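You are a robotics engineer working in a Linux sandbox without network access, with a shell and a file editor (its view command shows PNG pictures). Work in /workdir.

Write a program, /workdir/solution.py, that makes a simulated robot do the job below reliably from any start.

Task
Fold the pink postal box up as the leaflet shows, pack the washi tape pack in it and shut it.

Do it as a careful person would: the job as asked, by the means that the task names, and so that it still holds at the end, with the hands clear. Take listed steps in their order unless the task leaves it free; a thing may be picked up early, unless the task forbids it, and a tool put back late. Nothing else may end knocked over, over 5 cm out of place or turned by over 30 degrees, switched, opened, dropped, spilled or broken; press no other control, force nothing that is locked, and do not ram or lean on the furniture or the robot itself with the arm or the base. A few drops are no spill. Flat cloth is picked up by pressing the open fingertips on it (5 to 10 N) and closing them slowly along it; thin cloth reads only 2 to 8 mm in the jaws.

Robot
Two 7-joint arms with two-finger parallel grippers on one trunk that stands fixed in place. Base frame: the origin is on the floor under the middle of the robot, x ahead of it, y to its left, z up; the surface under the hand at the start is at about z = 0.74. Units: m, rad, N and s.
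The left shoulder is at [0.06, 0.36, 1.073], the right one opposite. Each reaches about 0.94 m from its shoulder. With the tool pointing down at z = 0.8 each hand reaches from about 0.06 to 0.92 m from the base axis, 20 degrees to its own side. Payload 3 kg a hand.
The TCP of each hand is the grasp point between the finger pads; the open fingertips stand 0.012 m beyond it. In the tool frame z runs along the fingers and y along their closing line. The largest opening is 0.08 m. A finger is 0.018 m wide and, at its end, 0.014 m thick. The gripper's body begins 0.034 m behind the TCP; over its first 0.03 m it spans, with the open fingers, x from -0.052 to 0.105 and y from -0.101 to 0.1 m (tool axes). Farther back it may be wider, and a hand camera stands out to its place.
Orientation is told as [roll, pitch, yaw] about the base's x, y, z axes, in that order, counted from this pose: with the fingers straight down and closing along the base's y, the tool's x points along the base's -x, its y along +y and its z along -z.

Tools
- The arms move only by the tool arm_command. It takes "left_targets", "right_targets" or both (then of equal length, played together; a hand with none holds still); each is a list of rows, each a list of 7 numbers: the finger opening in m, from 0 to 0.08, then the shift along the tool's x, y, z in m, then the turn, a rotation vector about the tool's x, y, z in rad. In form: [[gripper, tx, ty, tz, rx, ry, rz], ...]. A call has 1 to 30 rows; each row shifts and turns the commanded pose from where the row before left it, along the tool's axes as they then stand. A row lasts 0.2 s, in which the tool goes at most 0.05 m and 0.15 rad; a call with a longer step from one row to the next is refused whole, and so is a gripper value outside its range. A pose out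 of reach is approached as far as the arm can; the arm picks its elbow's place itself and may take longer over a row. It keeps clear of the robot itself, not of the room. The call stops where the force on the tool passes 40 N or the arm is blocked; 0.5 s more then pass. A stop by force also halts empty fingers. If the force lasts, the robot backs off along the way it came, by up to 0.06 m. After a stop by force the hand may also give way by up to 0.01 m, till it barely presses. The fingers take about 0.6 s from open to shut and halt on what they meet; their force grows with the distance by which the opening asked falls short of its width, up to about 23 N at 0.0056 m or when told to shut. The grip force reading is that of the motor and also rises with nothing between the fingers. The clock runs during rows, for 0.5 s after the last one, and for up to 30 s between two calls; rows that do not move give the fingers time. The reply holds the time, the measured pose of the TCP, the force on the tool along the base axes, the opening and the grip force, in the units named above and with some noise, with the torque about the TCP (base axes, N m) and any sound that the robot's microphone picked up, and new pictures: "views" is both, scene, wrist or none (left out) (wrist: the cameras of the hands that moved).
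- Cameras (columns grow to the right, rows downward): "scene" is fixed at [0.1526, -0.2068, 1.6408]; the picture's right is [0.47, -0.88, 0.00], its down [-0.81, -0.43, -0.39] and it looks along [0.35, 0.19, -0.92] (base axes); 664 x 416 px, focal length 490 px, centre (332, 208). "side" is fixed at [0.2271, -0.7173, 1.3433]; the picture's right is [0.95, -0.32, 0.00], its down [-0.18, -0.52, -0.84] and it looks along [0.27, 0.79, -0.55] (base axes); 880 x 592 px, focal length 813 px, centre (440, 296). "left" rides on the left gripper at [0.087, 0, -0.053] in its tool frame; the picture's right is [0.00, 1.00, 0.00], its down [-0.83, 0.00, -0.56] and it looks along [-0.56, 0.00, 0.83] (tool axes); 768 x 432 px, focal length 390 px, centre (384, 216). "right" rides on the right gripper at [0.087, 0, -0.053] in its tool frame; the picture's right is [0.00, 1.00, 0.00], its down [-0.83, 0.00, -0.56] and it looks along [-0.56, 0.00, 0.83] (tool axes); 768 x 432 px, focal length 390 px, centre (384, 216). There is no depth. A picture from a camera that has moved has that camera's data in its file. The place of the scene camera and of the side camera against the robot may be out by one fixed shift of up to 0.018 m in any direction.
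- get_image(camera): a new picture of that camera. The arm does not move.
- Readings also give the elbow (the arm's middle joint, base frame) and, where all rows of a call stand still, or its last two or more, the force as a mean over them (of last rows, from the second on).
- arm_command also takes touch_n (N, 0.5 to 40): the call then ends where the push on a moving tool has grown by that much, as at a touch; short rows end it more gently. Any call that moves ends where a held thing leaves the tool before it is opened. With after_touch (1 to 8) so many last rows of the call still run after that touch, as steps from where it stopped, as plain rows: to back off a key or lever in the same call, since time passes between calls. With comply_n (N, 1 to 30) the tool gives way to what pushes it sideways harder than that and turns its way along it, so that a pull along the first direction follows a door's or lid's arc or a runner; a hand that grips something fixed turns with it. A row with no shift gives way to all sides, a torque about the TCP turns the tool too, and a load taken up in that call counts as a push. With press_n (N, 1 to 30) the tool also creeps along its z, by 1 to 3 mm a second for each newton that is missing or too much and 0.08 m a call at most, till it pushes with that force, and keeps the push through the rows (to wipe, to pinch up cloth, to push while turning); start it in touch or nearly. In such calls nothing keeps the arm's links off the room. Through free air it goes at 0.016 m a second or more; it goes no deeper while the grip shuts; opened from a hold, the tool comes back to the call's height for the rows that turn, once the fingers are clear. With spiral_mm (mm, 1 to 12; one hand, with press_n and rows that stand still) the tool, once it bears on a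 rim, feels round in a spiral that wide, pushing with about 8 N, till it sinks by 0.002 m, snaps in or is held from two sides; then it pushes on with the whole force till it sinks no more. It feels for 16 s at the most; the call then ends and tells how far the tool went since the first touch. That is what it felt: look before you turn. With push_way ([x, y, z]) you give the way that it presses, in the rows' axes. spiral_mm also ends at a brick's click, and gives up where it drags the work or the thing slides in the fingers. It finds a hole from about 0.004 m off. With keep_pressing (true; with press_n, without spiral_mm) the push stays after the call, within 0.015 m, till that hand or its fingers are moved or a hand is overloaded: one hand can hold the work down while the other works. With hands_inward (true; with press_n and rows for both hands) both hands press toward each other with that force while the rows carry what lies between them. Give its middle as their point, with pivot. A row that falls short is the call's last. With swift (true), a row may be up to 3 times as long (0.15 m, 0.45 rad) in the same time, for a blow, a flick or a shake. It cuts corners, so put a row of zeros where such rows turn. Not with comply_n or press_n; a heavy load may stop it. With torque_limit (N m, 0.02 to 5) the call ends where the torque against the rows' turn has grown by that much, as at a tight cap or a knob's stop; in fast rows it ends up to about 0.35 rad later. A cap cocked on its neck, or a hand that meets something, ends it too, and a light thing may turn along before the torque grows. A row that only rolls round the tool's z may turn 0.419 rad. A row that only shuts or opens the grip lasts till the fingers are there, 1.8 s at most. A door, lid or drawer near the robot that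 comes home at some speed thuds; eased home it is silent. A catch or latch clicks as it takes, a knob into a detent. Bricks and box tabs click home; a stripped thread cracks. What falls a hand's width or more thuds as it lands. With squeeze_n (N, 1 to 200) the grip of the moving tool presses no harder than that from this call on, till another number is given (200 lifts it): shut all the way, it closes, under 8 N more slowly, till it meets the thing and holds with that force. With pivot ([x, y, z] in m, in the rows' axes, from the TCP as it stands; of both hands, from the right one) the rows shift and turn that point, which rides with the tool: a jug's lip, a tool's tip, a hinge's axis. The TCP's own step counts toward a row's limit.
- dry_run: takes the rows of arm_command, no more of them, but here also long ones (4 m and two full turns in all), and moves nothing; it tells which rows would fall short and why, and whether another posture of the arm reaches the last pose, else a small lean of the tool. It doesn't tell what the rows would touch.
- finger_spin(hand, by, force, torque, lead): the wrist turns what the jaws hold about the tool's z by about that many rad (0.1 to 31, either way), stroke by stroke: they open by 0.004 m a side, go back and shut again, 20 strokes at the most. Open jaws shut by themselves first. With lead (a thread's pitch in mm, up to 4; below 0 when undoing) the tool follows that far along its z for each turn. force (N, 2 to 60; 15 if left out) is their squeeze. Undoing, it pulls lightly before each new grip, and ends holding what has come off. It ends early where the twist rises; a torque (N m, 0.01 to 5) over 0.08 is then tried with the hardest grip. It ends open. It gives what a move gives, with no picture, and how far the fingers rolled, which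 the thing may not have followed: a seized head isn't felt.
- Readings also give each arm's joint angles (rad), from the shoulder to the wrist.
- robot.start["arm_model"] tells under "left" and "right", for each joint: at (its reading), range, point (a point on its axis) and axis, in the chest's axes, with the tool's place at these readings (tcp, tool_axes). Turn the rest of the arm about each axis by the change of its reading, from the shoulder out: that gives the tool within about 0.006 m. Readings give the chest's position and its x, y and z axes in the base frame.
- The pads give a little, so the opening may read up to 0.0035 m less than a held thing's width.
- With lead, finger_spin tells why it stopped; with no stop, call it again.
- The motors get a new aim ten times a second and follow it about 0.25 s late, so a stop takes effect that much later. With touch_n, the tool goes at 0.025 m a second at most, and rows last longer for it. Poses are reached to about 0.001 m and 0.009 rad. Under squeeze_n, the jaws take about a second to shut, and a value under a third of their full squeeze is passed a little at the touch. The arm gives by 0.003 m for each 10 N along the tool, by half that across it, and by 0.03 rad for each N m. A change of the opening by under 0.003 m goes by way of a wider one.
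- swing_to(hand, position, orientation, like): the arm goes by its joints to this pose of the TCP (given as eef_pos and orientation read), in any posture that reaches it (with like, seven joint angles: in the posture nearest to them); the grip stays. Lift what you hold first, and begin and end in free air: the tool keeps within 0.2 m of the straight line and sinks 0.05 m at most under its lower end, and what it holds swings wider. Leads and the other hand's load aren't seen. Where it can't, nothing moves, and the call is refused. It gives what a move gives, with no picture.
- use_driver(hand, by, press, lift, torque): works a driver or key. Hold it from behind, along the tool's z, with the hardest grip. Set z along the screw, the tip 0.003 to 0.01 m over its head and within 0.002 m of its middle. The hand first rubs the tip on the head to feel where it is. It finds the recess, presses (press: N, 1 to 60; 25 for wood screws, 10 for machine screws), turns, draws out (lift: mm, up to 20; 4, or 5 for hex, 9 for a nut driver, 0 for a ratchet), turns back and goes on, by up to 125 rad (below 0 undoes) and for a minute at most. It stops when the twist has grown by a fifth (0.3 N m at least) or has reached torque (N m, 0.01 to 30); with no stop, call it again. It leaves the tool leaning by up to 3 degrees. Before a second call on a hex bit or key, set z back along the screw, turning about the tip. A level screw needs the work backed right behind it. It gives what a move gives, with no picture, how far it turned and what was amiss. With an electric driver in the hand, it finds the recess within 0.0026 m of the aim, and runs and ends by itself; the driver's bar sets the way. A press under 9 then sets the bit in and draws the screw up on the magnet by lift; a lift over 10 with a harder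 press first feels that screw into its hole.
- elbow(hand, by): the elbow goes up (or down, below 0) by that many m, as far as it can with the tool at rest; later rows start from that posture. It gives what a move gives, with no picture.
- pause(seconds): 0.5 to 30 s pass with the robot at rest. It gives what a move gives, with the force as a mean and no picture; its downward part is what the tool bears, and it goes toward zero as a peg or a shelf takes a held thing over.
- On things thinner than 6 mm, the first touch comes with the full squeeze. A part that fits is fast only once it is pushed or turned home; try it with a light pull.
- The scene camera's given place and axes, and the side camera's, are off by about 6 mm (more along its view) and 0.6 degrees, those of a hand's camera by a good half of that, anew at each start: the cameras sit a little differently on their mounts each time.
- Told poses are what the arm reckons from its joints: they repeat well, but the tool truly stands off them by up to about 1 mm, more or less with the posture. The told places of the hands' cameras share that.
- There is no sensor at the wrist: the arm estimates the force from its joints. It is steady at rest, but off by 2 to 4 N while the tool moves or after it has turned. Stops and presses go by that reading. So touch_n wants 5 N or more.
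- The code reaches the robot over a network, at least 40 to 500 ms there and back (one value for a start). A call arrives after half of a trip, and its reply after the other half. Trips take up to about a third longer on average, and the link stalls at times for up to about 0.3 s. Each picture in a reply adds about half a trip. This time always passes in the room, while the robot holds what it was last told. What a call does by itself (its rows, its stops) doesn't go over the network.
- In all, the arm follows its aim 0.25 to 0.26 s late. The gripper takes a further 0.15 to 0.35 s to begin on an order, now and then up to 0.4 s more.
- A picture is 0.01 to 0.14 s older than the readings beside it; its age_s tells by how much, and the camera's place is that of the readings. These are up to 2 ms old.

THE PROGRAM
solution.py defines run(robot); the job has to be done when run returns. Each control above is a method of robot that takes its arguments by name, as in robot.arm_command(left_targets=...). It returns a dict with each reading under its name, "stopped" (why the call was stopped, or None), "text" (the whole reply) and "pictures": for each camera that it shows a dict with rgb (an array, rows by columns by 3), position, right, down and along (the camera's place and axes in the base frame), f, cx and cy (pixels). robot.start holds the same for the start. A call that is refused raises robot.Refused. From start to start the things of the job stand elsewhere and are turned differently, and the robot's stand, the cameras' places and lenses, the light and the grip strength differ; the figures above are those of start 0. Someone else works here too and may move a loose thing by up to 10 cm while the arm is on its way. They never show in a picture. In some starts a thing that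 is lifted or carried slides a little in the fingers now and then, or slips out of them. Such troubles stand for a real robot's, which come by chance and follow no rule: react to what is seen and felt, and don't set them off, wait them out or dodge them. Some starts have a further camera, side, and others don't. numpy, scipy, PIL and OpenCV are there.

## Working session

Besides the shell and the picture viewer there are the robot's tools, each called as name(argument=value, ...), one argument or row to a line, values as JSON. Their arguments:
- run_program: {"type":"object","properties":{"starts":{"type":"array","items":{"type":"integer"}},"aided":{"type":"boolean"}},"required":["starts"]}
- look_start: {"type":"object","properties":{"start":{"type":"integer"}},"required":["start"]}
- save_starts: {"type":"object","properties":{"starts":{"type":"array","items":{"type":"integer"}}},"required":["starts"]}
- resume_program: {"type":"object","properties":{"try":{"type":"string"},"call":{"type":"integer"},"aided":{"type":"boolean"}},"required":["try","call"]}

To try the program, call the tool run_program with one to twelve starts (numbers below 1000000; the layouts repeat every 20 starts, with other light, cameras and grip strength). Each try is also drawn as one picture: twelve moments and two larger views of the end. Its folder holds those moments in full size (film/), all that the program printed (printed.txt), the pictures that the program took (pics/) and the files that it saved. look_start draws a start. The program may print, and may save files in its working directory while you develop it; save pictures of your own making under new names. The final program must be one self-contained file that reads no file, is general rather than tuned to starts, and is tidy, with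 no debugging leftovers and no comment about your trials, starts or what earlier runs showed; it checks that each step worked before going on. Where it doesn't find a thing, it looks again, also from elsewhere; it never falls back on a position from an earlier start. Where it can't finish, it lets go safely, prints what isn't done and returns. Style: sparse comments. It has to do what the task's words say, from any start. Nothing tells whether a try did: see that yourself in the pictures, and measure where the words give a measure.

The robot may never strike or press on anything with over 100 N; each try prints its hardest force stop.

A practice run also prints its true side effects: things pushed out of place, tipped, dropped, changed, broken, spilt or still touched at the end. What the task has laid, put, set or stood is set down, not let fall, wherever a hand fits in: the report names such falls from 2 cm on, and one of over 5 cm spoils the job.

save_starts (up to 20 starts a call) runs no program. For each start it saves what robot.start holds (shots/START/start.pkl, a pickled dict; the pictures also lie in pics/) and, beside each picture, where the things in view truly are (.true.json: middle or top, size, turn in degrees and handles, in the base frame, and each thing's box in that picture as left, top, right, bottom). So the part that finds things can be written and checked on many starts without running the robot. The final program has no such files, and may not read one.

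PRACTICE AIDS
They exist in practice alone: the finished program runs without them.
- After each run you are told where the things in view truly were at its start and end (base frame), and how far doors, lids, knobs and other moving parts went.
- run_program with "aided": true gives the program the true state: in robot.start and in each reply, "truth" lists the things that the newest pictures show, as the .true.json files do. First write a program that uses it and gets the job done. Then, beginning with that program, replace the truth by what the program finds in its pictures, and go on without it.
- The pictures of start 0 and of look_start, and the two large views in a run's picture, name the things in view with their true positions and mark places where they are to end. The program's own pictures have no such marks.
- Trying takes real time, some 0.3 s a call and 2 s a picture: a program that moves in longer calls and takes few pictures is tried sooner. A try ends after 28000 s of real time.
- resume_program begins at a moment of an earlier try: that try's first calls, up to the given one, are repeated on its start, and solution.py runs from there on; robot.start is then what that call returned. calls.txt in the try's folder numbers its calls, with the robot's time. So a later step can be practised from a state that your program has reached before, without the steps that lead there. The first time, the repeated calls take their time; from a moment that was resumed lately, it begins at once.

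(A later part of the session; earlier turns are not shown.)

```bash
cd /workdir; ls; ls dev; cat dev/mk.sh; cat dev/geo.py
```

```text
dev
pics
runs
shots
solution.py
start0
arms.py
base0.py
base1.py
base2.py
base3.py
boxed.txt
e12.py
e13.py
e14.py
e15.py
e16.py
e17.py
e18.py
e19.py
e20.py
e23.py
e24.py
e28.py
e30.py
e32.py
e34.py
e35.py
e38.py
e39.py
e40.py
e41.py
e42.py
e43.py
e51.py
e52.py
geo.py
last.sh
mk.sh
mont.py
rect.py
s3.py
s3_old.py
sides.py
sim.py
steps.py
t1.py
up.txt
cd /workdir; cat dev/geo.py dev/base3.py dev/s3.py dev/$1.py > solution.py; python -c "import solution"
import numpy as np, cv2, json, pickle
from scipy.spatial.transform import Rotation as Rot
np.set_printoptions(suppress=True, precision=1, linewidth=200)
L, R = 'left', 'right'
X, Y, Z = np.eye(3)
TIP = 12.2
def cos(a): return np.cos(np.radians(a))
def sin(a): return np.sin(np.radians(a))
def atan(y, x): return np.degrees(np.arctan2(y, x))
def frame(p=(0, 0, 0), axes=np.eye(3)):
    m = np.eye(4); m[:3, :3] = axes; m[:3, 3] = p
    return m
def shift(x=0, y=0, z=0): return frame((x, y, z))
def turn(axis, deg, about=(0, 0, 0)):
    r = Rot.from_rotvec(np.multiply(axis, np.radians(deg))).as_matrix()
    return frame(about - r @ about, r)
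def put(m, pts): return np.asarray(pts, float) @ m[:3, :3].T + m[:3, 3]
inv = np.linalg.inv
def tool(p, camera, lean=0, toward=0, at=(0, 0, 0)):
    m = turn((-sin(toward), cos(toward), 0), lean) @ turn(Z, camera) @ np.diag([1., -1, -1, 1])
    return frame(p) @ m @ frame(np.negative(at))
def blank():
    P = {'base': (None, None, None, [(-90.7, -53.5), (90.7, -53.5), (90.7, 53.5), (-90.7, 53.5)]),
         'F': ('base', (0, -53.5, 1), -X, [(-88.4, -53.5), (-88.4, -100.5), (88.4, -100.5), (88.4, -53.5)]),
         'B': ('base', (0, 53.5, 1), X, [(-88.4, 53.5), (88.4, 53.5), (88.4, 101.4), (-88.4, 101.4)]),
         'lid': ('B', (0, 101.4, 1), X, [(-82.5, 101.4), (82.5, 101.4), (82.5, 206), (-82.5, 206)]),
         'tk': ('lid', (0, 206, 1), X, [(-78, 206), (78, 206), (78, 228), (72, 242), (58, 248), (-58, 248), (-72, 242), (-78, 228)])}
    for s, k in ((-1, 'l'), (1, 'r')):
        for name, parent, u, pts in (
                ('fe', 'F', 88.4, [(88.4, -56), (88.4, -99), (112, -97), (137, -82), (137, -56)]),
                ('be', 'B', 88.4, [(88.4, 56), (137, 56), (137, 82), (112, 97), (88.4, 99)]),
                ('O', 'base', 90.7, [(90.7, -53.5), (138.8, -53.5), (138.8, 53.5), (90.7, 53.5)]),
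                ('T', k + 'O', 138.8, [(138.8, -52), (143.6, -52), (143.6, 52), (138.8, 52)]),
                ('I', k + 'T', 143.6, [(143.6, -51), (188.5, -48), (188.5, 48), (143.6, 51)]),
                ('w', 'lid', 82.5, [(82.5, 103), (92.5, 107.4), (102.5, 116.4), (112.5, 129.4), (122, 148), (122, 187), (82.5, 200)])):
            P[k + name] = (parent, (s * u, 0, 1), -s * Y, [(s * a, b) for a, b in pts][::s])
    return P
PANELS = blank()
def panel(name, ang):
    parent, at, axis, _ = PANELS[name]
    return np.eye(4) if parent is None else panel(parent, ang) @ turn(axis, ang.get(name, 0), at)
def rv(m): return Rot.from_matrix(m[:3, :3]).as_rotvec()
class Chain:
    def __init__(s, m, chest):
        s.zero = np.array(m['at']); s.limits = np.array(m['range']).T
        s.points = put(chest, np.array(m['point']) * 1000)
        axes = np.array(m['axis']) @ chest[:3, :3].T
        s.axes = axes / np.linalg.norm(axes, axis=1)[:, None]
        s.tcp = chest @ frame(np.array(m['tcp']) * 1000, Rot.from_matrix(np.transpose(m['tool_axes'])).as_matrix())
    def forward(s, q):
        m, points, axes = np.eye(4), [], []
        for p, a, r in zip(s.points, s.axes, Rot.from_rotvec(s.axes * (q - s.zero)[:, None]).as_matrix()):
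            points.append(put(m, p)); axes.append(m[:3, :3] @ a)
            m = m @ frame(p - r @ p, r)
        return m @ s.tcp, np.array(points), np.array(axes)
    def solve(s, goal, out=110):
        side = np.sign(s.points[0, 1]); n = side * np.cross(Z, put(goal, (0, 0, -210)) - s.points[0]); n /= np.linalg.norm(n)
        for q7 in (-.8, -2.8, 1.2):
            q = np.array([-.5, .3, 1., 2.3, -.4, .9, q7])
            for it in range(80):
                m, p, a = s.forward(q)
                w = .1 * (it < 60)
                e = np.r_[goal[:3, 3] - m[:3, 3], 300 * rv(goal @ inv(m)), w * (out - n @ (p[3] - p[0]))]
                J = np.c_[np.cross(a, m[:3, 3] - p), 300 * a, w * (np.cross(a, p[3] - p) @ n) * (np.arange(7) < 3)]
                if np.abs(e).max() < .3: return q
                q = np.clip(q + np.clip(np.linalg.solve(J @ J.T + 30 * np.eye(7), J @ e), -.3, .3), s.limits[0] + .05, s.limits[1] - .05)
        return None
```

```bash
cd /workdir; cat dev/base3.py
```

```text
import re
ARM={'left': {'at': [0.28833, 0.42289, 0.06091, 1.71775, -0.02705, 1.00025, 0.35989], 'range': [[-2.86234, 2.86234], [-1.72788, 1.72788], [-2.86234, 2.86234], [0.10472, 3.03687], [-2.86234, 2.86234], [-0.57596, 3.12414], [-3.64774, 2.07694]], 'point': [[0.06, 0.36, 0.0], [0.06, 0.36, 0.0], [0.1843, 0.3231, 0.2882], [0.2549, 0.297, 0.2544], [0.6001, 0.1697, 0.1169], [0.6001, 0.1697, 0.1169], [0.6826, 0.1386, 0.01]], 'axis': [[0.0, 0.0, -1.0], [0.2843, 0.9587, 0.0], [-0.3935, 0.1167, -0.9119], [0.337, 0.9412, -0.025], [-0.7885, 0.2966, 0.5388], [0.3508, 0.9364, -0.0022], [-0.0006, 0.0026, 1.0]], 'slides': [False, False, False, False, False, False, False], 'tcp': [0.6827, 0.1383, -0.09], 'tool_axes': [[-1.0, -0.0014, -0.0006], [-0.0014, 1.0, -0.0026], [0.0006, -0.0026, -1.0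]]}, 'right': {'at': [0.03613, -0.39043, 0.08203, 2.57384, 0.0377, 0.95539, 0.08988], 'range': [[-2.86234, 2.86234], [-1.72788, 1.72788], [-2.86234, 2.86234], [0.10472, 3.03687], [-2.86234, 2.86234], [-0.57596, 3.12414], [-3.64774, 2.07694]], 'point': [[0.06, -0.36, 0.0], [0.06, -0.36, 0.0], [-0.0602, -0.3643, 0.2922], [0.0156, -0.3548, 0.3235], [0.3752, -0.3192, 0.1698], [0.3752, -0.3192, 0.1698], [0.4631, -0.3113, 0.063]], 'axis': [[0.0, 0.0, 1.0], [-0.0361, 0.9993, 0.0], [-0.3803, -0.0137, 0.9248], [-0.1117, 0.9933, -0.0312], [0.8143, 0.0735, -0.5758], [-0.0901, 0.9959, -0.0003], [0.0018, -0.0002, -1.0]], 'slides': [False, False, False, False, False, False, False], 'tcp': [0.4633, -0.3113, -0.037], 'tool_axes': [[-1.0, -0.0003, -0.0018], [-0.0003, 1.0, -0.0002], [0.0018, -0.0002, -1.0]]}}
SHORT = {'front wall':'F','back wall':'B','left front ear':'lfe','left back ear':'lbe','right front ear':'rfe','right back ear':'rbe',
 'left outer wall':'lO','left wall top':'lT','left inner wall':'lI','right outer wall':'rO','right wall top':'rT','right inner wall':'rI',
 'lid':'lid','left lid wing':'lw','right lid wing':'rw','tuck flap':'tk'}
NOISE=np.diag([.6]*3+[.004]*3)**2
TCP=shift(z=-TIP)
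class Stop(Exception): pass
class Bot:
    def __init__(s, robot):
        s.r = robot; s.last = robot.start; s.aim={}; s.g={}; s.C={}
        s.box=np.eye(4); s.T={}; s.ang={}; s.shown={}; s.notes={}; s.jf=open('joints.txt','w')
        s.logf=open('log.txt','w'); s.n=0
        if 'left_eef_pos' not in s.last: s.last=robot.pause(seconds=.5)
        for h in (L,R):
            s.sync(h); w=s.last[h+'_grip_width']*1000; s.g[h]=0 if s.last[h+'_finger_force']>4 else min(80,max(0,w))
        s.truth(robot.start)
    def log(s,*a): print(*a,file=s.logf,flush=True)
    def read(s,h): return frame(np.array(s.last[h+'_eef_pos'])*1000,Rot.from_euler('xyz',s.last[h+'_orientation']).as_matrix()@np.diag([-1.,1,-1]))
    def sync(s,h): s.aim[h]=s.read(h); s.C[h]=NOISE.copy()
    def at(s,h): return inv(s.box)@s.aim[h]@inv(TCP)
    def real(s,h): return inv(s.box)@s.read(h)@inv(TCP)
    def filt(s,h,d,free):
        A=np.eye(6); A[:3,3:]=np.cross(d,np.eye(3))
        C=A@s.C[h]@A.T+NOISE*.01
        if free:
            m=s.read(h); e=np.r_[m[:3,3]-s.aim[h][:3,3],rv(m@inv(s.aim[h]))]
            if e@np.linalg.solve(C+NOISE,e)>40:
                s.log('  resync',h,e[:3],e[3:]*1000); s.sync(h); return
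            K=C@inv(C+NOISE); d=K@e; C=C-K@C
            s.aim[h]=frame(s.aim[h][:3,3]+d[:3],Rot.from_rotvec(d[3:]).as_matrix()@s.aim[h][:3,:3])
        s.C[h]=C
    def truth(s,r):
        s.seen=[SHORT.get(t['name'][16:]) for t in r.get('truth') or []]
        for t in r.get('truth') or []:
            s.T[t['name']]=t
            k=SHORT.get(t['name'][16:])
            if k: s.ang[k]=t['now']
        s.ang.update(r.get('angles',{}))
        for k,v in r.get('notes',{}).items(): s.notes[k]=(min if k=='ARMGAP' else max)(v,s.notes.get(k,v))
        if 'left_joint angles' in r and 'notes' not in r: print(json.dumps([list(r[h+'_joint angles']) for h in (L,R)]),file=s.jf,flush=True)
    def locate(s):
        b=s.T['pink postal box']; s.box=shift(b['centre'][0]*1000,b['centre'][1]*1000,740)@turn(Z,b['yaw'])
    def play(s,W,v=40,w=.14,tag='',free=False,**kw):
        W={h:[(x if isinstance(x,tuple) else (x,None)) for x in W[h]] for h in W}
        n=len(next(iter(W.values()))); P={h:[(s.aim[h],s.g[h])] for h in W}
        for i in range(n):
            to={h:s.box@W[h][i][0]@TCP for h in W}; d={h:inv(P[h][-1][0])@to[h] for h in W}
            m=int(np.ceil(max(1,*[max(np.linalg.norm(x[:3,3])/v,np.linalg.norm(rv(x))/w) for x in d.values()])))
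            for h in W:
                a,g=P[h][-1]; g=g if W[h][i][1] is None else W[h][i][1]
                P[h]+=[(a@frame(d[h][:3,3]*k/m,Rot.from_rotvec(rv(d[h])*k/m).as_matrix()),g) for k in range(1,m+1)]
        a=0
        while a<len(P[h])-1:
            rows={}
            for h in W:
                q=[(s.aim[h],0)]+P[h][a+1:a+31]; st=[inv(x[0])@y[0] for x,y in zip(q,q[1:])]
                rows[h+'_targets']=[[float(x) for x in (y[1]/1000,*m[:3,3]/1000,*rv(m))] for m,y in zip(st,q[1:])]
            s.last=s.r.arm_command(**rows,**kw); s.n+=1
            was=dict(s.aim)
            for h in W: s.aim[h],s.g[h]=P[h][a:a+31][-1]
            s.truth(s.last)
            if s.last['stopped'] or 'out of reach' in s.last['text']:
                for h in (L,R) if 'limit' in s.last['text'] else W: s.sync(h)
                s.report('STOP '+tag,list(W))
                if 'left the tool' in s.last['text']: a+=max(1,int(re.search(r'stopped in row (\d+)',s.last['text']+' stopped in row 31')[1])-1); continue
                if 'touch_n' in kw and 'limit' not in s.last['text']: return s.last
                s.pic('side','scene'); raise Stop(s.last['text'])
            if 'press_n' in kw:
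                for h in W: s.sync(h); s.C[h][:3,:3]+=np.eye(3)*100
            for h in W: s.filt(h,(s.aim[h]-was[h])[:3,3],free is True or free==h)
            if 'heard' in s.last['text'] and not tag: s.report('sound',list(W))
            a+=30
        if tag: s.report(tag,list(W))
        return s.last
    def go(s,h,*poses,g=None,**kw):
        poses=list(poses)
        if g is not None: poses[0]=(poses[0],g)
        return s.play({h:poses},**kw)
    def swing(s,h,pose,out=110):
        m=s.box@pose@TCP; q=Chain(ARM[h],shift(z=1072.8)).solve(m,out)
        if q is None: s.log('no posture',h); return s.go(h,pose,free=True)
        try: s.last=s.r.swing_to(hand=h,position=[float(x) for x in m[:3,3]/1000],orientation=[float(x) for x in Rot.from_matrix(m[:3,:3]@np.diag([-1.,1,-1])).as_euler('xyz')],like=[float(x) for x in q])
        except s.r.Refused as e: s.log('refused',str(e)[:200]); return s.go(h,pose,free=True)
        s.n+=1; s.sync(h); s.truth(s.last)
        s.log('swing',h,round(s.last['t']),q,np.array(s.last[h+'_joint angles'])-q,s.last['stopped'] or '')
    def grip(s,h,g,**kw): return s.go(h,s.at(h),g=g,**kw)
    def report(s,tag,hs=()):
        r=s.last; o=f"[{s.n}:{r['t']:.0f}] {tag}"
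        for h in hs:
            o+=f" {h[0]}{s.real(h)[:3,3].round()} e{(s.real(h)-s.at(h))[:3,3]} F{(s.box[:3,:3].T@r[h+'_force']).round()} g{r[h+'_grip_width']*1000:.1f}"
        b=s.T.get('pink postal box')
        if b: o+=f" |box{put(inv(s.box),np.array(b['centre'])*1000).round()} {b['yaw']-atan(s.box[1,0],s.box[0,0]):.0f}/{b['tilt']}"
        for k in SHORT.values():
            a=s.ang.get(k,0)
            if abs(a-s.shown.get(k,0))>=1.5: o+=f' {k}={a:.0f}'; s.shown[k]=a
        known=("stops so far",'t:','left_','right_','chest','left joints allow','right joints allow')
        o+=''.join(' !!'+l[:130] for l in r['text'].split('\n') if not l.startswith(known))
        if s.notes: o+=' {'+' '.join(f'{k}={v:.0f}' for k,v in s.notes.items() if k[1:]!='f:F' and not (k in ('Lf:lO','Lf:lI','Rf:rO','Rf:rI') and v>10))+'}'; s.notes={}
        s.log(' '.join(o.replace('. ',' ').replace('.]',']').replace('[ ','[').split()))
    def pause(s,t,tag='pause',hs=()):
        s.last=s.r.pause(seconds=t); s.n+=1; s.truth(s.last)
        if tag: s.report(tag,hs)
    def pic(s,*cams):
        for c in cams:
            r=s.r.get_image(camera=c); s.n+=1; s.truth(r)
        return r['pictures'][c]
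def up(z): return shift(z=z)
def press(b,h,pose,n=16,tag='press'):
    b.go(h,up(3)@pose,free=True)
    b.go(h,*[b.at(h)]*5,press_n=n,push_way=[float(x) for x in -b.aim[h][2,:3]],keep_pressing=True,tag=tag)
def lift(b,h,dz=30,**kw):
    b.go(h,up(dz)@b.at(h),**kw)
    b.C[h][:3,:3]+=np.eye(3)*100; b.filt(h,np.zeros(3),True)
XB=(-8.7,0,0); XC=(8.7,0,0)
def step_front(b):
    b.locate(); F=L; U=-40
    P=lambda v,z,u=U: tool((u,v,z),-90,3,90,XB)
    hold=tool((10,38,2),-90,38,90,XB)
    b.go(F,P(-50,200,-300),free=True,g=30)
    b.go(R,up(100)@hold,g=80,free=True)
    press(b,R,hold)
    b.go(F,P(-116,100,-200),P(-112,60),free=True)
    b.pic('left'); b.locate()
    def arc(a,r): return (-53.5-r*cos(a),r*sin(a)+.7)
    for k in range(3):
        c=1.1
        b.go(F,P(-107.5,4),P(-104.5,c),v=4)
        for d,gain in ((2.5,.8),(1,.8),(None,.5)):
            c+=np.clip(gain*(.6-put(b.real(F),XB)[2]),-.7,.7)
            if d: b.go(F,P(-100.5-d,c))
        b.go(F,*[P(v,c) for v in (-100,-98,-96.5)],*[P(*arc(a,42.5)) for a in (3,9,17,26,35,44,50)],tag='flick')
        b.go(F,P(-110,32),v=10,tag='back',free=True)
        b.locate()
        if b.ang['F']>10: break
    P=lambda v,z: tool((U,v,z),-90,18,-90,XB)
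    b.go(F,P(-108,7),v=10)
    b.go(F,*[P(*arc(a,r)) for a,r in [(8,46),(14,42),(22,40),(32,39)]+[(a,38) for a in range(42,143,10)]+[(147,38)]*3],tag='over')
    b.pause(10,hs=[F])
    b.go(F,*[P(*arc(a,38)) for a in range(132,60,-15)],P(-75,90),tag='front done',free=True)
    b.go(L,tool((-178,-50,130),-135),free=True)
    lift(b,R,70)
    b.go(R,tool((220,80,150),-45),free=True)
    b.pic('scene')

def park(b,h):
    s=-1 if h==R else 1
    b.swing(h,inv(b.box)@tool((430,s*400,960),s*135))
def run(robot):
    b=Bot(robot)
    try: job(b)
    except Stop: pass
```

```bash
cd /workdir; cat dev/s3.py; echo ------; cat dev/e30.py; echo -----; cat dev/e41.py; echo -----; cat dev/e52.py
```

```text
FH=(0,-53.5,1); BH=(0,53.5,1)
def side_of(h): return (1,'r') if h==R else (-1,'l')
def other(h): return L if h==R else R
def grab_front(b,h,u,lean=0):
    s=1 if h==R else -1; az=90-90*s
    b.locate()
    g=tool((u,-53.5,28),az,lean,az)
    b.swing(h,up(130)@g)
    b.go(h,up(60)@g,g,g=40,free=True)
    b.grip(h,0,tag='grab')
    return g
def carry(b,h,g,box):
    d=inv(b.box)@box
    b.go(h,up(4)@g,d@up(4)@g,d@g,v=20,w=.08); b.box=box
def step_back(b):
    g=grab_front(b,L,18,11)
    def fork(p,slope,out,m,gap): return frame(p)@turn(X,slope)@turn(Z,-out)@turn(X,m-90)@tool((0,0,0),0,at=(0,1-gap/2,0))
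    def spot(H,gam,B=0,l=0,u=102): return put(up(H)@turn(X,gam,FH)@panel('lid',dict(B=B,lid=l)),(u,166,1))
    H=110; sl=-np.degrees(np.arcsin(H/301)); v=spot(H,sl)[1]
    b.play({R:[(fork((140,v,60),-15,90,54,70),70)],L:[up(H)@turn(X,sl/2,FH)@g]},free=R,tag='raised')
    b.go(R,fork((135,v,13),-15,90,54,70),fork((108,v,13),-15,90,54,70),v=10,tag='under')
    ts=np.linspace(0,1,13)[1:]; H1=20; G=18
    def mid(t):
        h=H+(H1-H)*t
        return fork(spot(h,sl+(G-sl)*t,4*t,6*t)-Z*18*(1-t),43*t-15,90-65*t,54-50*t,70), up(h)@turn(X,sl/2*(1-t),FH)@g
    b.play({R:[mid(t)[0] for t in ts],L:[mid(t)[1] for t in ts]},tag='lifted')
    def wing(G,B,l,gap=2,H=H1): return fork(spot(H,G,B,l),G+B+l,25,0,gap)
    b.go(R,*[(wing(G,4,6,k),k) for k in (55,40,25,12,5)],v=8)
    b.grip(R,0,tag='pinch')
    def fold(Bs,tag,most=99):
        W={L:[],R:[]}
        for B in Bs:
            h=np.interp(B,[20,60],[H1,0])
            W[R].append(wing(np.interp(B,[4,10,40,65],[G,17,7,0]),B,min(most,np.interp(B,[4,10,20,40,65,90,110,160],[6,22,28,28,8,-28,-55,-117])),H=h))
            W[L].append(up(h)@turn(X,np.interp(B,[60,110],[0,12]),FH)@g)
        b.play(W,tag=tag)
    fold((7,10,20,30,40,50),'crack'); fold(range(60,111,10),'mid'); fold(np.linspace(120,158,6),'over')
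    b.pic('side')
    b.pause(30,hs=[R])
    fold(np.linspace(150,90,7),'return',-55)
    b.go(L,g)
    b.grip(R,50,tag='open')
    b.go(R,shift(60)@b.at(R),free=True)
    b.go(R,up(60)@b.at(R)); park(b,R)
    b.pic('scene'); b.report('end')
def step_ear(b,h,end,peak=152):
    s,k=side_of(h); e=1 if end=='b' else -1
    def A(phi,off=0):
        z=14+phi/50
        n=np.array([s*sin(phi),e*cos(phi),0]); way=(27-phi/30)*s*X+(5+3*n[1] if e>0 else 6*n[1])*Y
        p=(s*(88.4+33*cos(phi)),e*(54-33*sin(phi)),z)+n*(12*abs(n[0])+8.6*abs(n[1])+1+off)
        return tool(p,-90,np.linalg.norm(way),atan(way[1],way[0]))
    start=A(0,18+7*e); above=start@shift(z=-70)
    if e>0: b.swing(h,up(90)@above)
    b.go(h,above,g=0,free=True)
    b.go(h,start,*[A(a) for a in np.linspace(0,75,6)],tag=k+end+'e')
    b.go(h,*[A(a) for a in np.linspace(90,peak,6)],tag=k+end+'e')
    b.pic('side')
    b.pause(3,'')
    b.go(h,*[A(a) for a in np.linspace(peak-20,60,5)],A(60)@shift(z=-70),tag='off',free=True)
def step_side(b,h,g,V=-15):
    s,k=side_of(h); o=other(h); az=90-90*s
    def P(u,z,lean,gap=0,v=V,c=13): return tool((s*u,v,z),-90,lean,az,(0,s*(gap/2+c),0)),gap
    roll=turn(Y,-s*8,(-s*188,0,0))
    b.play({o:[roll@g],h:[P(215,70,33)]},free=h,tag='rolled')
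    b.go(h,P(205,24,32),P(179,24,32),v=12)
    def low(a):
        hu,hz=279*cos(a)-188,279*sin(a); return P(hu+np.sqrt(97**2-(54-hz)**2)-7.5,26,32)
    rolls=(7,6,5,4,3,2,1,0)
    b.play({o:[turn(Y,-s*a,(-s*188,0,0))@g for a in rolls],h:[low(a) for a in rolls]},tag='down')
    b.go(h,*[P(90.7+97*cos(a)-7.5,97*sin(a)-28,32) for a in range(38,75,6)],tag='half')
    b.go(h,P(103,71,29),P(97,77,25),P(91,82,21),tag='raised')
    b.go(h,*[P(88-40*sin(a),52+34*cos(a),20-a*.1) for a in range(10,61,10)],tag='bent')
    b.go(h,P(63,66,13,10,c=0),P(62,65,13,25,c=0),P(62,65,13,40,c=0),*[P(62,64,13,54,c=0)]*3,tag='opened')
    b.go(h,*[P(62,z,l,gap,c=0) for z,l,gap in ((58,13,54),(53,13,54),(51,13,48),(49,13,42),(48,12,36),(47,12,36),(36,9,36),(19,0,36),(12,0,36))],v=6,tag='straddle')
    b.go(h,*[P(92.5-gap,12,0,gap,c=0) for gap in (30,24,18,13,7.3,7.3,7.3)],tag='closing')
    b.go(h,P(85,7,0,7.3,c=0))
    for k in range(3):
        if 'click' in b.go(h,*[b.at(h)]*10,press_n=29,tag='press',keep_pressing=True)['text']: break
        if 'click' in b.go(h,*[b.at(h)]*8,g=0,press_n=29,tag='shut')['text']: break
        b.grip(h,12); b.go(h,P(80,8,0,12,c=0),*[P(85,8,0,7,c=0)]*3)
    else: raise Stop
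    b.grip(h,20)
    b.go(h,P(78,90,0,20,c=0),free=True,tag='off')
def step_pack(b,h):
    b.pic('scene'); t=b.T['washi tape pack']
    yaw=(t['yaw']-45+90)%180-90+45
    g=inv(b.box)@tool((t['centre'][0]*1000,t['centre'][1]*1000,750),yaw)
    b.grip(h,75); b.swing(h,up(130)@g)
    b.go(h,g,free=True); b.grip(h,0,tag='pack'); b.go(h,up(140)@g)
    b.pic('scene'); b.locate(); to=tool((0,-1,12.3),180)
    b.go(h,up(130)@to,up(10)@to,free=True); b.go(h,to,v=5,tag='set')
    b.grip(h,50); b.go(h,up(110)@to,free=True,tag='packed')
def flap_frame(name,phi,B,along):
    lid=panel('lid',dict(B=B,lid=phi-B))
    if name=='tk': return lid@shift(along,206,1)@turn(Z,90)
    s=1 if name=='rw' else -1
    return lid@shift(s*82.5,101.4+along,1)@turn(Z,90-90*s)
def hook(length,psi,lean,cam,slack=0,depth=15):
    gap=(depth*cos(lean+psi)+1.8)/sin(lean+psi)
    return tool((length*cos(psi),0,length*sin(psi)),cam,lean,0,(0,-np.sign(-cam)*(gap/2-.9),-depth)),gap+slack
def poke(r,psi,lean,cam,gap=18):
    return tool((r*cos(psi)+sin(psi),0,r*sin(psi)-cos(psi)),cam,lean,0,(0,-np.sign(-cam)*gap/2,0)),gap
def step_wing(b,h,peak=166):
    s,k=side_of(h); cam=-90*s
    def at(phi,x): return flap_frame(k+'w',phi,84,60)@x[0],x[1]
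    first=at(12,hook(44,0,35,cam,40))
    b.swing(h,up(110)@first[0]); b.go(h,up(70)@first[0],g=first[1],free=True)
    b.go(h,first,*[at(12,hook(39.5,0,35,cam,x)) for x in (40,25,12,4)],v=20,tag='at wing')
    b.go(h,*[at(12,hook(39.5,a,35-a*.35,cam)) for a in np.linspace(0,66,8)],tag='hooked')
    b.go(h,*[at(np.interp(a,[85,130],[12,-19]),poke(np.interp(a,[80,120],[27,31]),a,np.interp(a,[80,120],[10,0]),cam)) for a in np.linspace(80,110,4)],tag='poke')
    b.go(h,*[at(np.interp(a,[85,130],[12,-19]),poke(31,a,0,cam)) for a in np.linspace(120,peak,6)],tag='over')
    b.pic('side'); b.pause(5,'')
    b.go(h,*[at(np.interp(a,[100,140],[20,-19]),poke(31,a,0,cam)) for a in np.linspace(150,80,6)],tag='back')
    b.go(h,up(60)@b.at(h),free=True,tag='off')
def let_go(b,h):
    b.grip(h,30); b.go(h,up(90)@b.at(h),free=True); park(b,h)
def step_tuck(b,peak=125,U=20):
    cam=-90
    def at(phi,x): return flap_frame('tk',phi,83,U)@x[0],x[1]
    first=at(12,hook(46,0,35,cam,40))
    b.swing(R,up(110)@first[0]); b.go(R,up(70)@first[0],g=first[1],free=True)
    b.go(R,first,*[at(12,hook(42,0,35,cam,x)) for x in (40,25,12,4)],v=20,tag='at tuck')
    b.go(R,*[at(12+a/8,hook(42,a,35-a*.35,cam)) for a in np.linspace(0,66,8)],tag='hooked')
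    b.go(R,*[at(20,poke(np.interp(a,[80,110],[29,32]),a,np.interp(a,[80,120],[10,0]),cam)) for a in np.linspace(80,peak,6)],tag='poke')
    def on_tuck(phi,tk,lean,r=32):
        past=phi+tk-lean>180
        p=put(panel('tk',dict(B=83,lid=phi-83,tk=tk)),(U,206+r-13*past,0))
        return tool(p,0,lean,-90,(0,-9-13*past,0))
    def way(phis): return [on_tuck(p,np.interp(p,[20,50,140],[peak,110,106]),np.interp(p,[70,140],[0,20])) for p in phis]
    b.go(R,*way(range(30,71,10)),tag='up')
    b.pic('side')
    b.grip(L,24); b.go(L,up(30)@b.at(L),shift(-60,0,40)@b.at(L),shift(-150,0,60)@b.at(L),free=True,tag='left')
    b.go(R,*way((80,90,100,108)),tag='upright')
    b.pause(5,'')
    b.go(R,on_tuck(95,90,5),on_tuck(85,70,0),up(40)@on_tuck(80,60,0),tag='off')
    park(b,L); b.pic('scene'); b.report('lid up')
def step_close(b,h=L,U=0,r=27,beta=9,TK=114,peak=175):
    b.locate(); B=90; phi0=b.ang['B']+b.ang['lid']; tk0=b.ang['tk']; flip=turn(Z,180*(h==L))
    gap=r*sin(beta)+r*cos(beta)*np.tan(np.radians(180-TK-beta))+2.4
    def V(phi,tk,g=None,lean=None):
        g=g or gap
        p=put(panel('tk',dict(B=B,lid=phi-B,tk=tk)),(U,206+r,0))
        return tool(p,0,max(-52,phi+tk-270+beta) if lean is None else lean,-90,(0,g/2,0))@flip,g
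    def N(tk,phi=92):
        lean=np.interp(tk,[120,170],[30,0])
        return V(phi,tk,r*sin(tk)/cos(lean)+np.interp(tk,[60,100,175],[20,4,2]),phi-90-lean)
    first=N(tk0-25,phi0)
    b.grip(h,44); b.swing(h,up(70)@first[0])
    b.go(h,first,free=True,tag='at')
    b.go(h,*[N(tk0+(110-tk0)*t,phi0+(92-phi0)*t) for t in np.linspace(0,1,7)],tag='folded')
    b.go(h,*[N(a) for a in np.linspace(118,peak,8)],N(peak),tag='pinched')
    b.pic('side')
    b.pause(3,'')
    b.go(h,*[N(a) for a in np.linspace(peak,115,5)],N(100),tag='eased')
    r=17; beta=15; gap=r*sin(beta)+r*cos(beta)*np.tan(np.radians(180-TK-beta))+2.4
    b.go(h,V(92,100,36),*[V(p,TK) for p in range(98,135,7)],tag='half')
    b.go(h,*[V(p,TK) for p in (140,146,151)],tag='near')
    b.pic('side')
    b.go(h,*[V(p,TK) for p in (155,159,163,166)],tag='in')
    b.pic('side')
    rear=put(b.at(h)@flip,(0,-gap/2,0)); s2=np.hypot(rear[1]-53.5-48*cos(B),rear[2]-49)
    def W(phi,lean,g): return tool(put(panel('lid',dict(B=B,lid=phi-B)),(U,101.4+s2,0)),0,lean,-90,(0,-g/2,0))@flip,g
    b.go(h,W(167,20,gap+6),W(168,14,gap+12),W(169,8,55),W(170,5,55),tag='loose')
    b.go(h,*[W(p,3,55) for p in (174,177,180,182)],tag='home')
    b.go(h,*[W(182,-4,g) for g in (40,25,10,0)],tag='over')
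    b.go(h,*[b.at(h)]*10,press_n=14,tag='press')
    b.pic('side'); b.pause(1,'')
    b.go(h,up(40)@b.at(h),tag='off')
    b.pause(10); b.pic('side'); b.report('end')
def grab_side(b,h,v=-30,lean=10):
    s,k=side_of(h); b.locate()
    g=tool((s*88.3,v,28),-90,lean,-90)
    b.swing(h,up(180)@g)
    b.go(h,up(60)@g,g,g=40,free=True)
    b.grip(h,0,tag='grab')
    return g
------
def job(b):
    park(b,R)
    b.pic('scene'); b.locate()
    step_back(b)
    b.grip(L,40,tag='let go')
    g=grab_front(b,L,-55,22)
    carry(b,L,g,shift(420,-70,740)@turn(Z,-68))
    step_ear(b,R,'b'); step_ear(b,R,'f')
    step_side(b,R,g)
    b.pic('side')
-----
def job(b):
    b.pic('scene'); b.locate()
    park(b,R)
    let_go(b,L)
    b.pic('scene')
    g=grab_front(b,R,55,22)
    carry(b,R,g,shift(410,-80,740)@turn(Z,-90))
    step_ear(b,L,'b'); step_ear(b,L,'f')
    step_side(b,L,g)
    park(b,L); let_go(b,R)
    for k in range(3):
        step_pack(b,L); park(b,L); b.pic('scene')
        if np.linalg.norm(put(inv(b.box),np.array(b.T['washi tape pack']['centre'])*1000))<30: break
    g=grab_front(b,R,55,22)
    carry(b,R,g,shift(400,-70,740)@turn(Z,-100))
    step_wing(b,L)
    park(b,L); let_go(b,R); b.pic('scene')
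    g=grab_front(b,L,-55,22)
    carry(b,L,g,shift(400,-70,740)@turn(Z,-75))
    step_wing(b,R)
    park(b,R); let_go(b,L); b.pic('scene')
    g=grab_side(b,L)
    carry(b,L,g,shift(380,-70,740)@turn(Z,-85))
    step_tuck(b)
    step_close(b)
-----
def pry(b,h,M,P=24,N=10,U=-40,Lf=47,T=30):
    flip=turn(Z,180*(h==L))
    def down(): return [float(x) for x in -b.aim[h][2,:3]]
    def E(v,z,t,gap=78): return M@tool((U,v,z),0,t,90,(0,gap/2,0))@flip
    b.swing(h,E(-Lf-6,120,3)); b.go(h,E(-Lf-6,30,3),E(-Lf-6,3,3),g=78,free=True)
    b.go(h,E(-Lf-6,-3,3),v=.7,touch_n=5,tag='touch')
    z0=put(b.real(h)@flip,(0,39,0))[2]; b.log('z0',z0)
    b.go(h,E(-Lf-6,z0+1,3),free=True); b.go(h,E(-Lf-6,z0+.5,3),free=True)
    b.go(h,E(-Lf+3,z0+.5,3),v=3,tag='pushed')
    def Q(t,z):
        gap=44*cos(t)+np.sqrt(Lf**2-(44*sin(t))**2)-13+47-Lf
        return M@tool((U,-Lf+3+91,z),0,t+1.1,90,(0,-gap/2-13,0))@flip
    b.go(h,Q(.8,z0+1.8))
    b.go(h,*[b.at(h)]*8,press_n=P,keep_pressing=True,tag='press')
    b.log('outer z',put(b.real(h)@flip,(0,39,0))[2]-z0,'inner',put(b.real(h)@flip,(0,-52,0))[2]-z0)
    b.go(h,*[b.at(h)]*8,g=55,squeeze_n=N,press_n=P,keep_pressing=True,tag='squeeze')
    b.log('outer z',put(b.real(h)@flip,(0,39,0))[2]-z0,'inner',put(b.real(h)@flip,(0,-52,0))[2]-z0)
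    for t0,t1 in ((0,8),(8,18),(18,T)):
        d=b.at(h)@inv(Q(t0,z0+1.8))
        b.go(h,*[d@Q(t,z0+1.8) for t in np.linspace(t0,t1,6)[1:]],press_n=P,push_way=down(),keep_pressing=True,views='wrist',tag=f't{t1}')
    b.pic('side')
    b.go(h,up(12)@b.at(h),g=80,squeeze_n=200); lift(b,h,60); b.pic(h); b.report('rest')
def job(b):
    park(b,R); park(b,L); b.pic('scene'); b.locate()
    pry(b,L,shift(0,-53.5))
```

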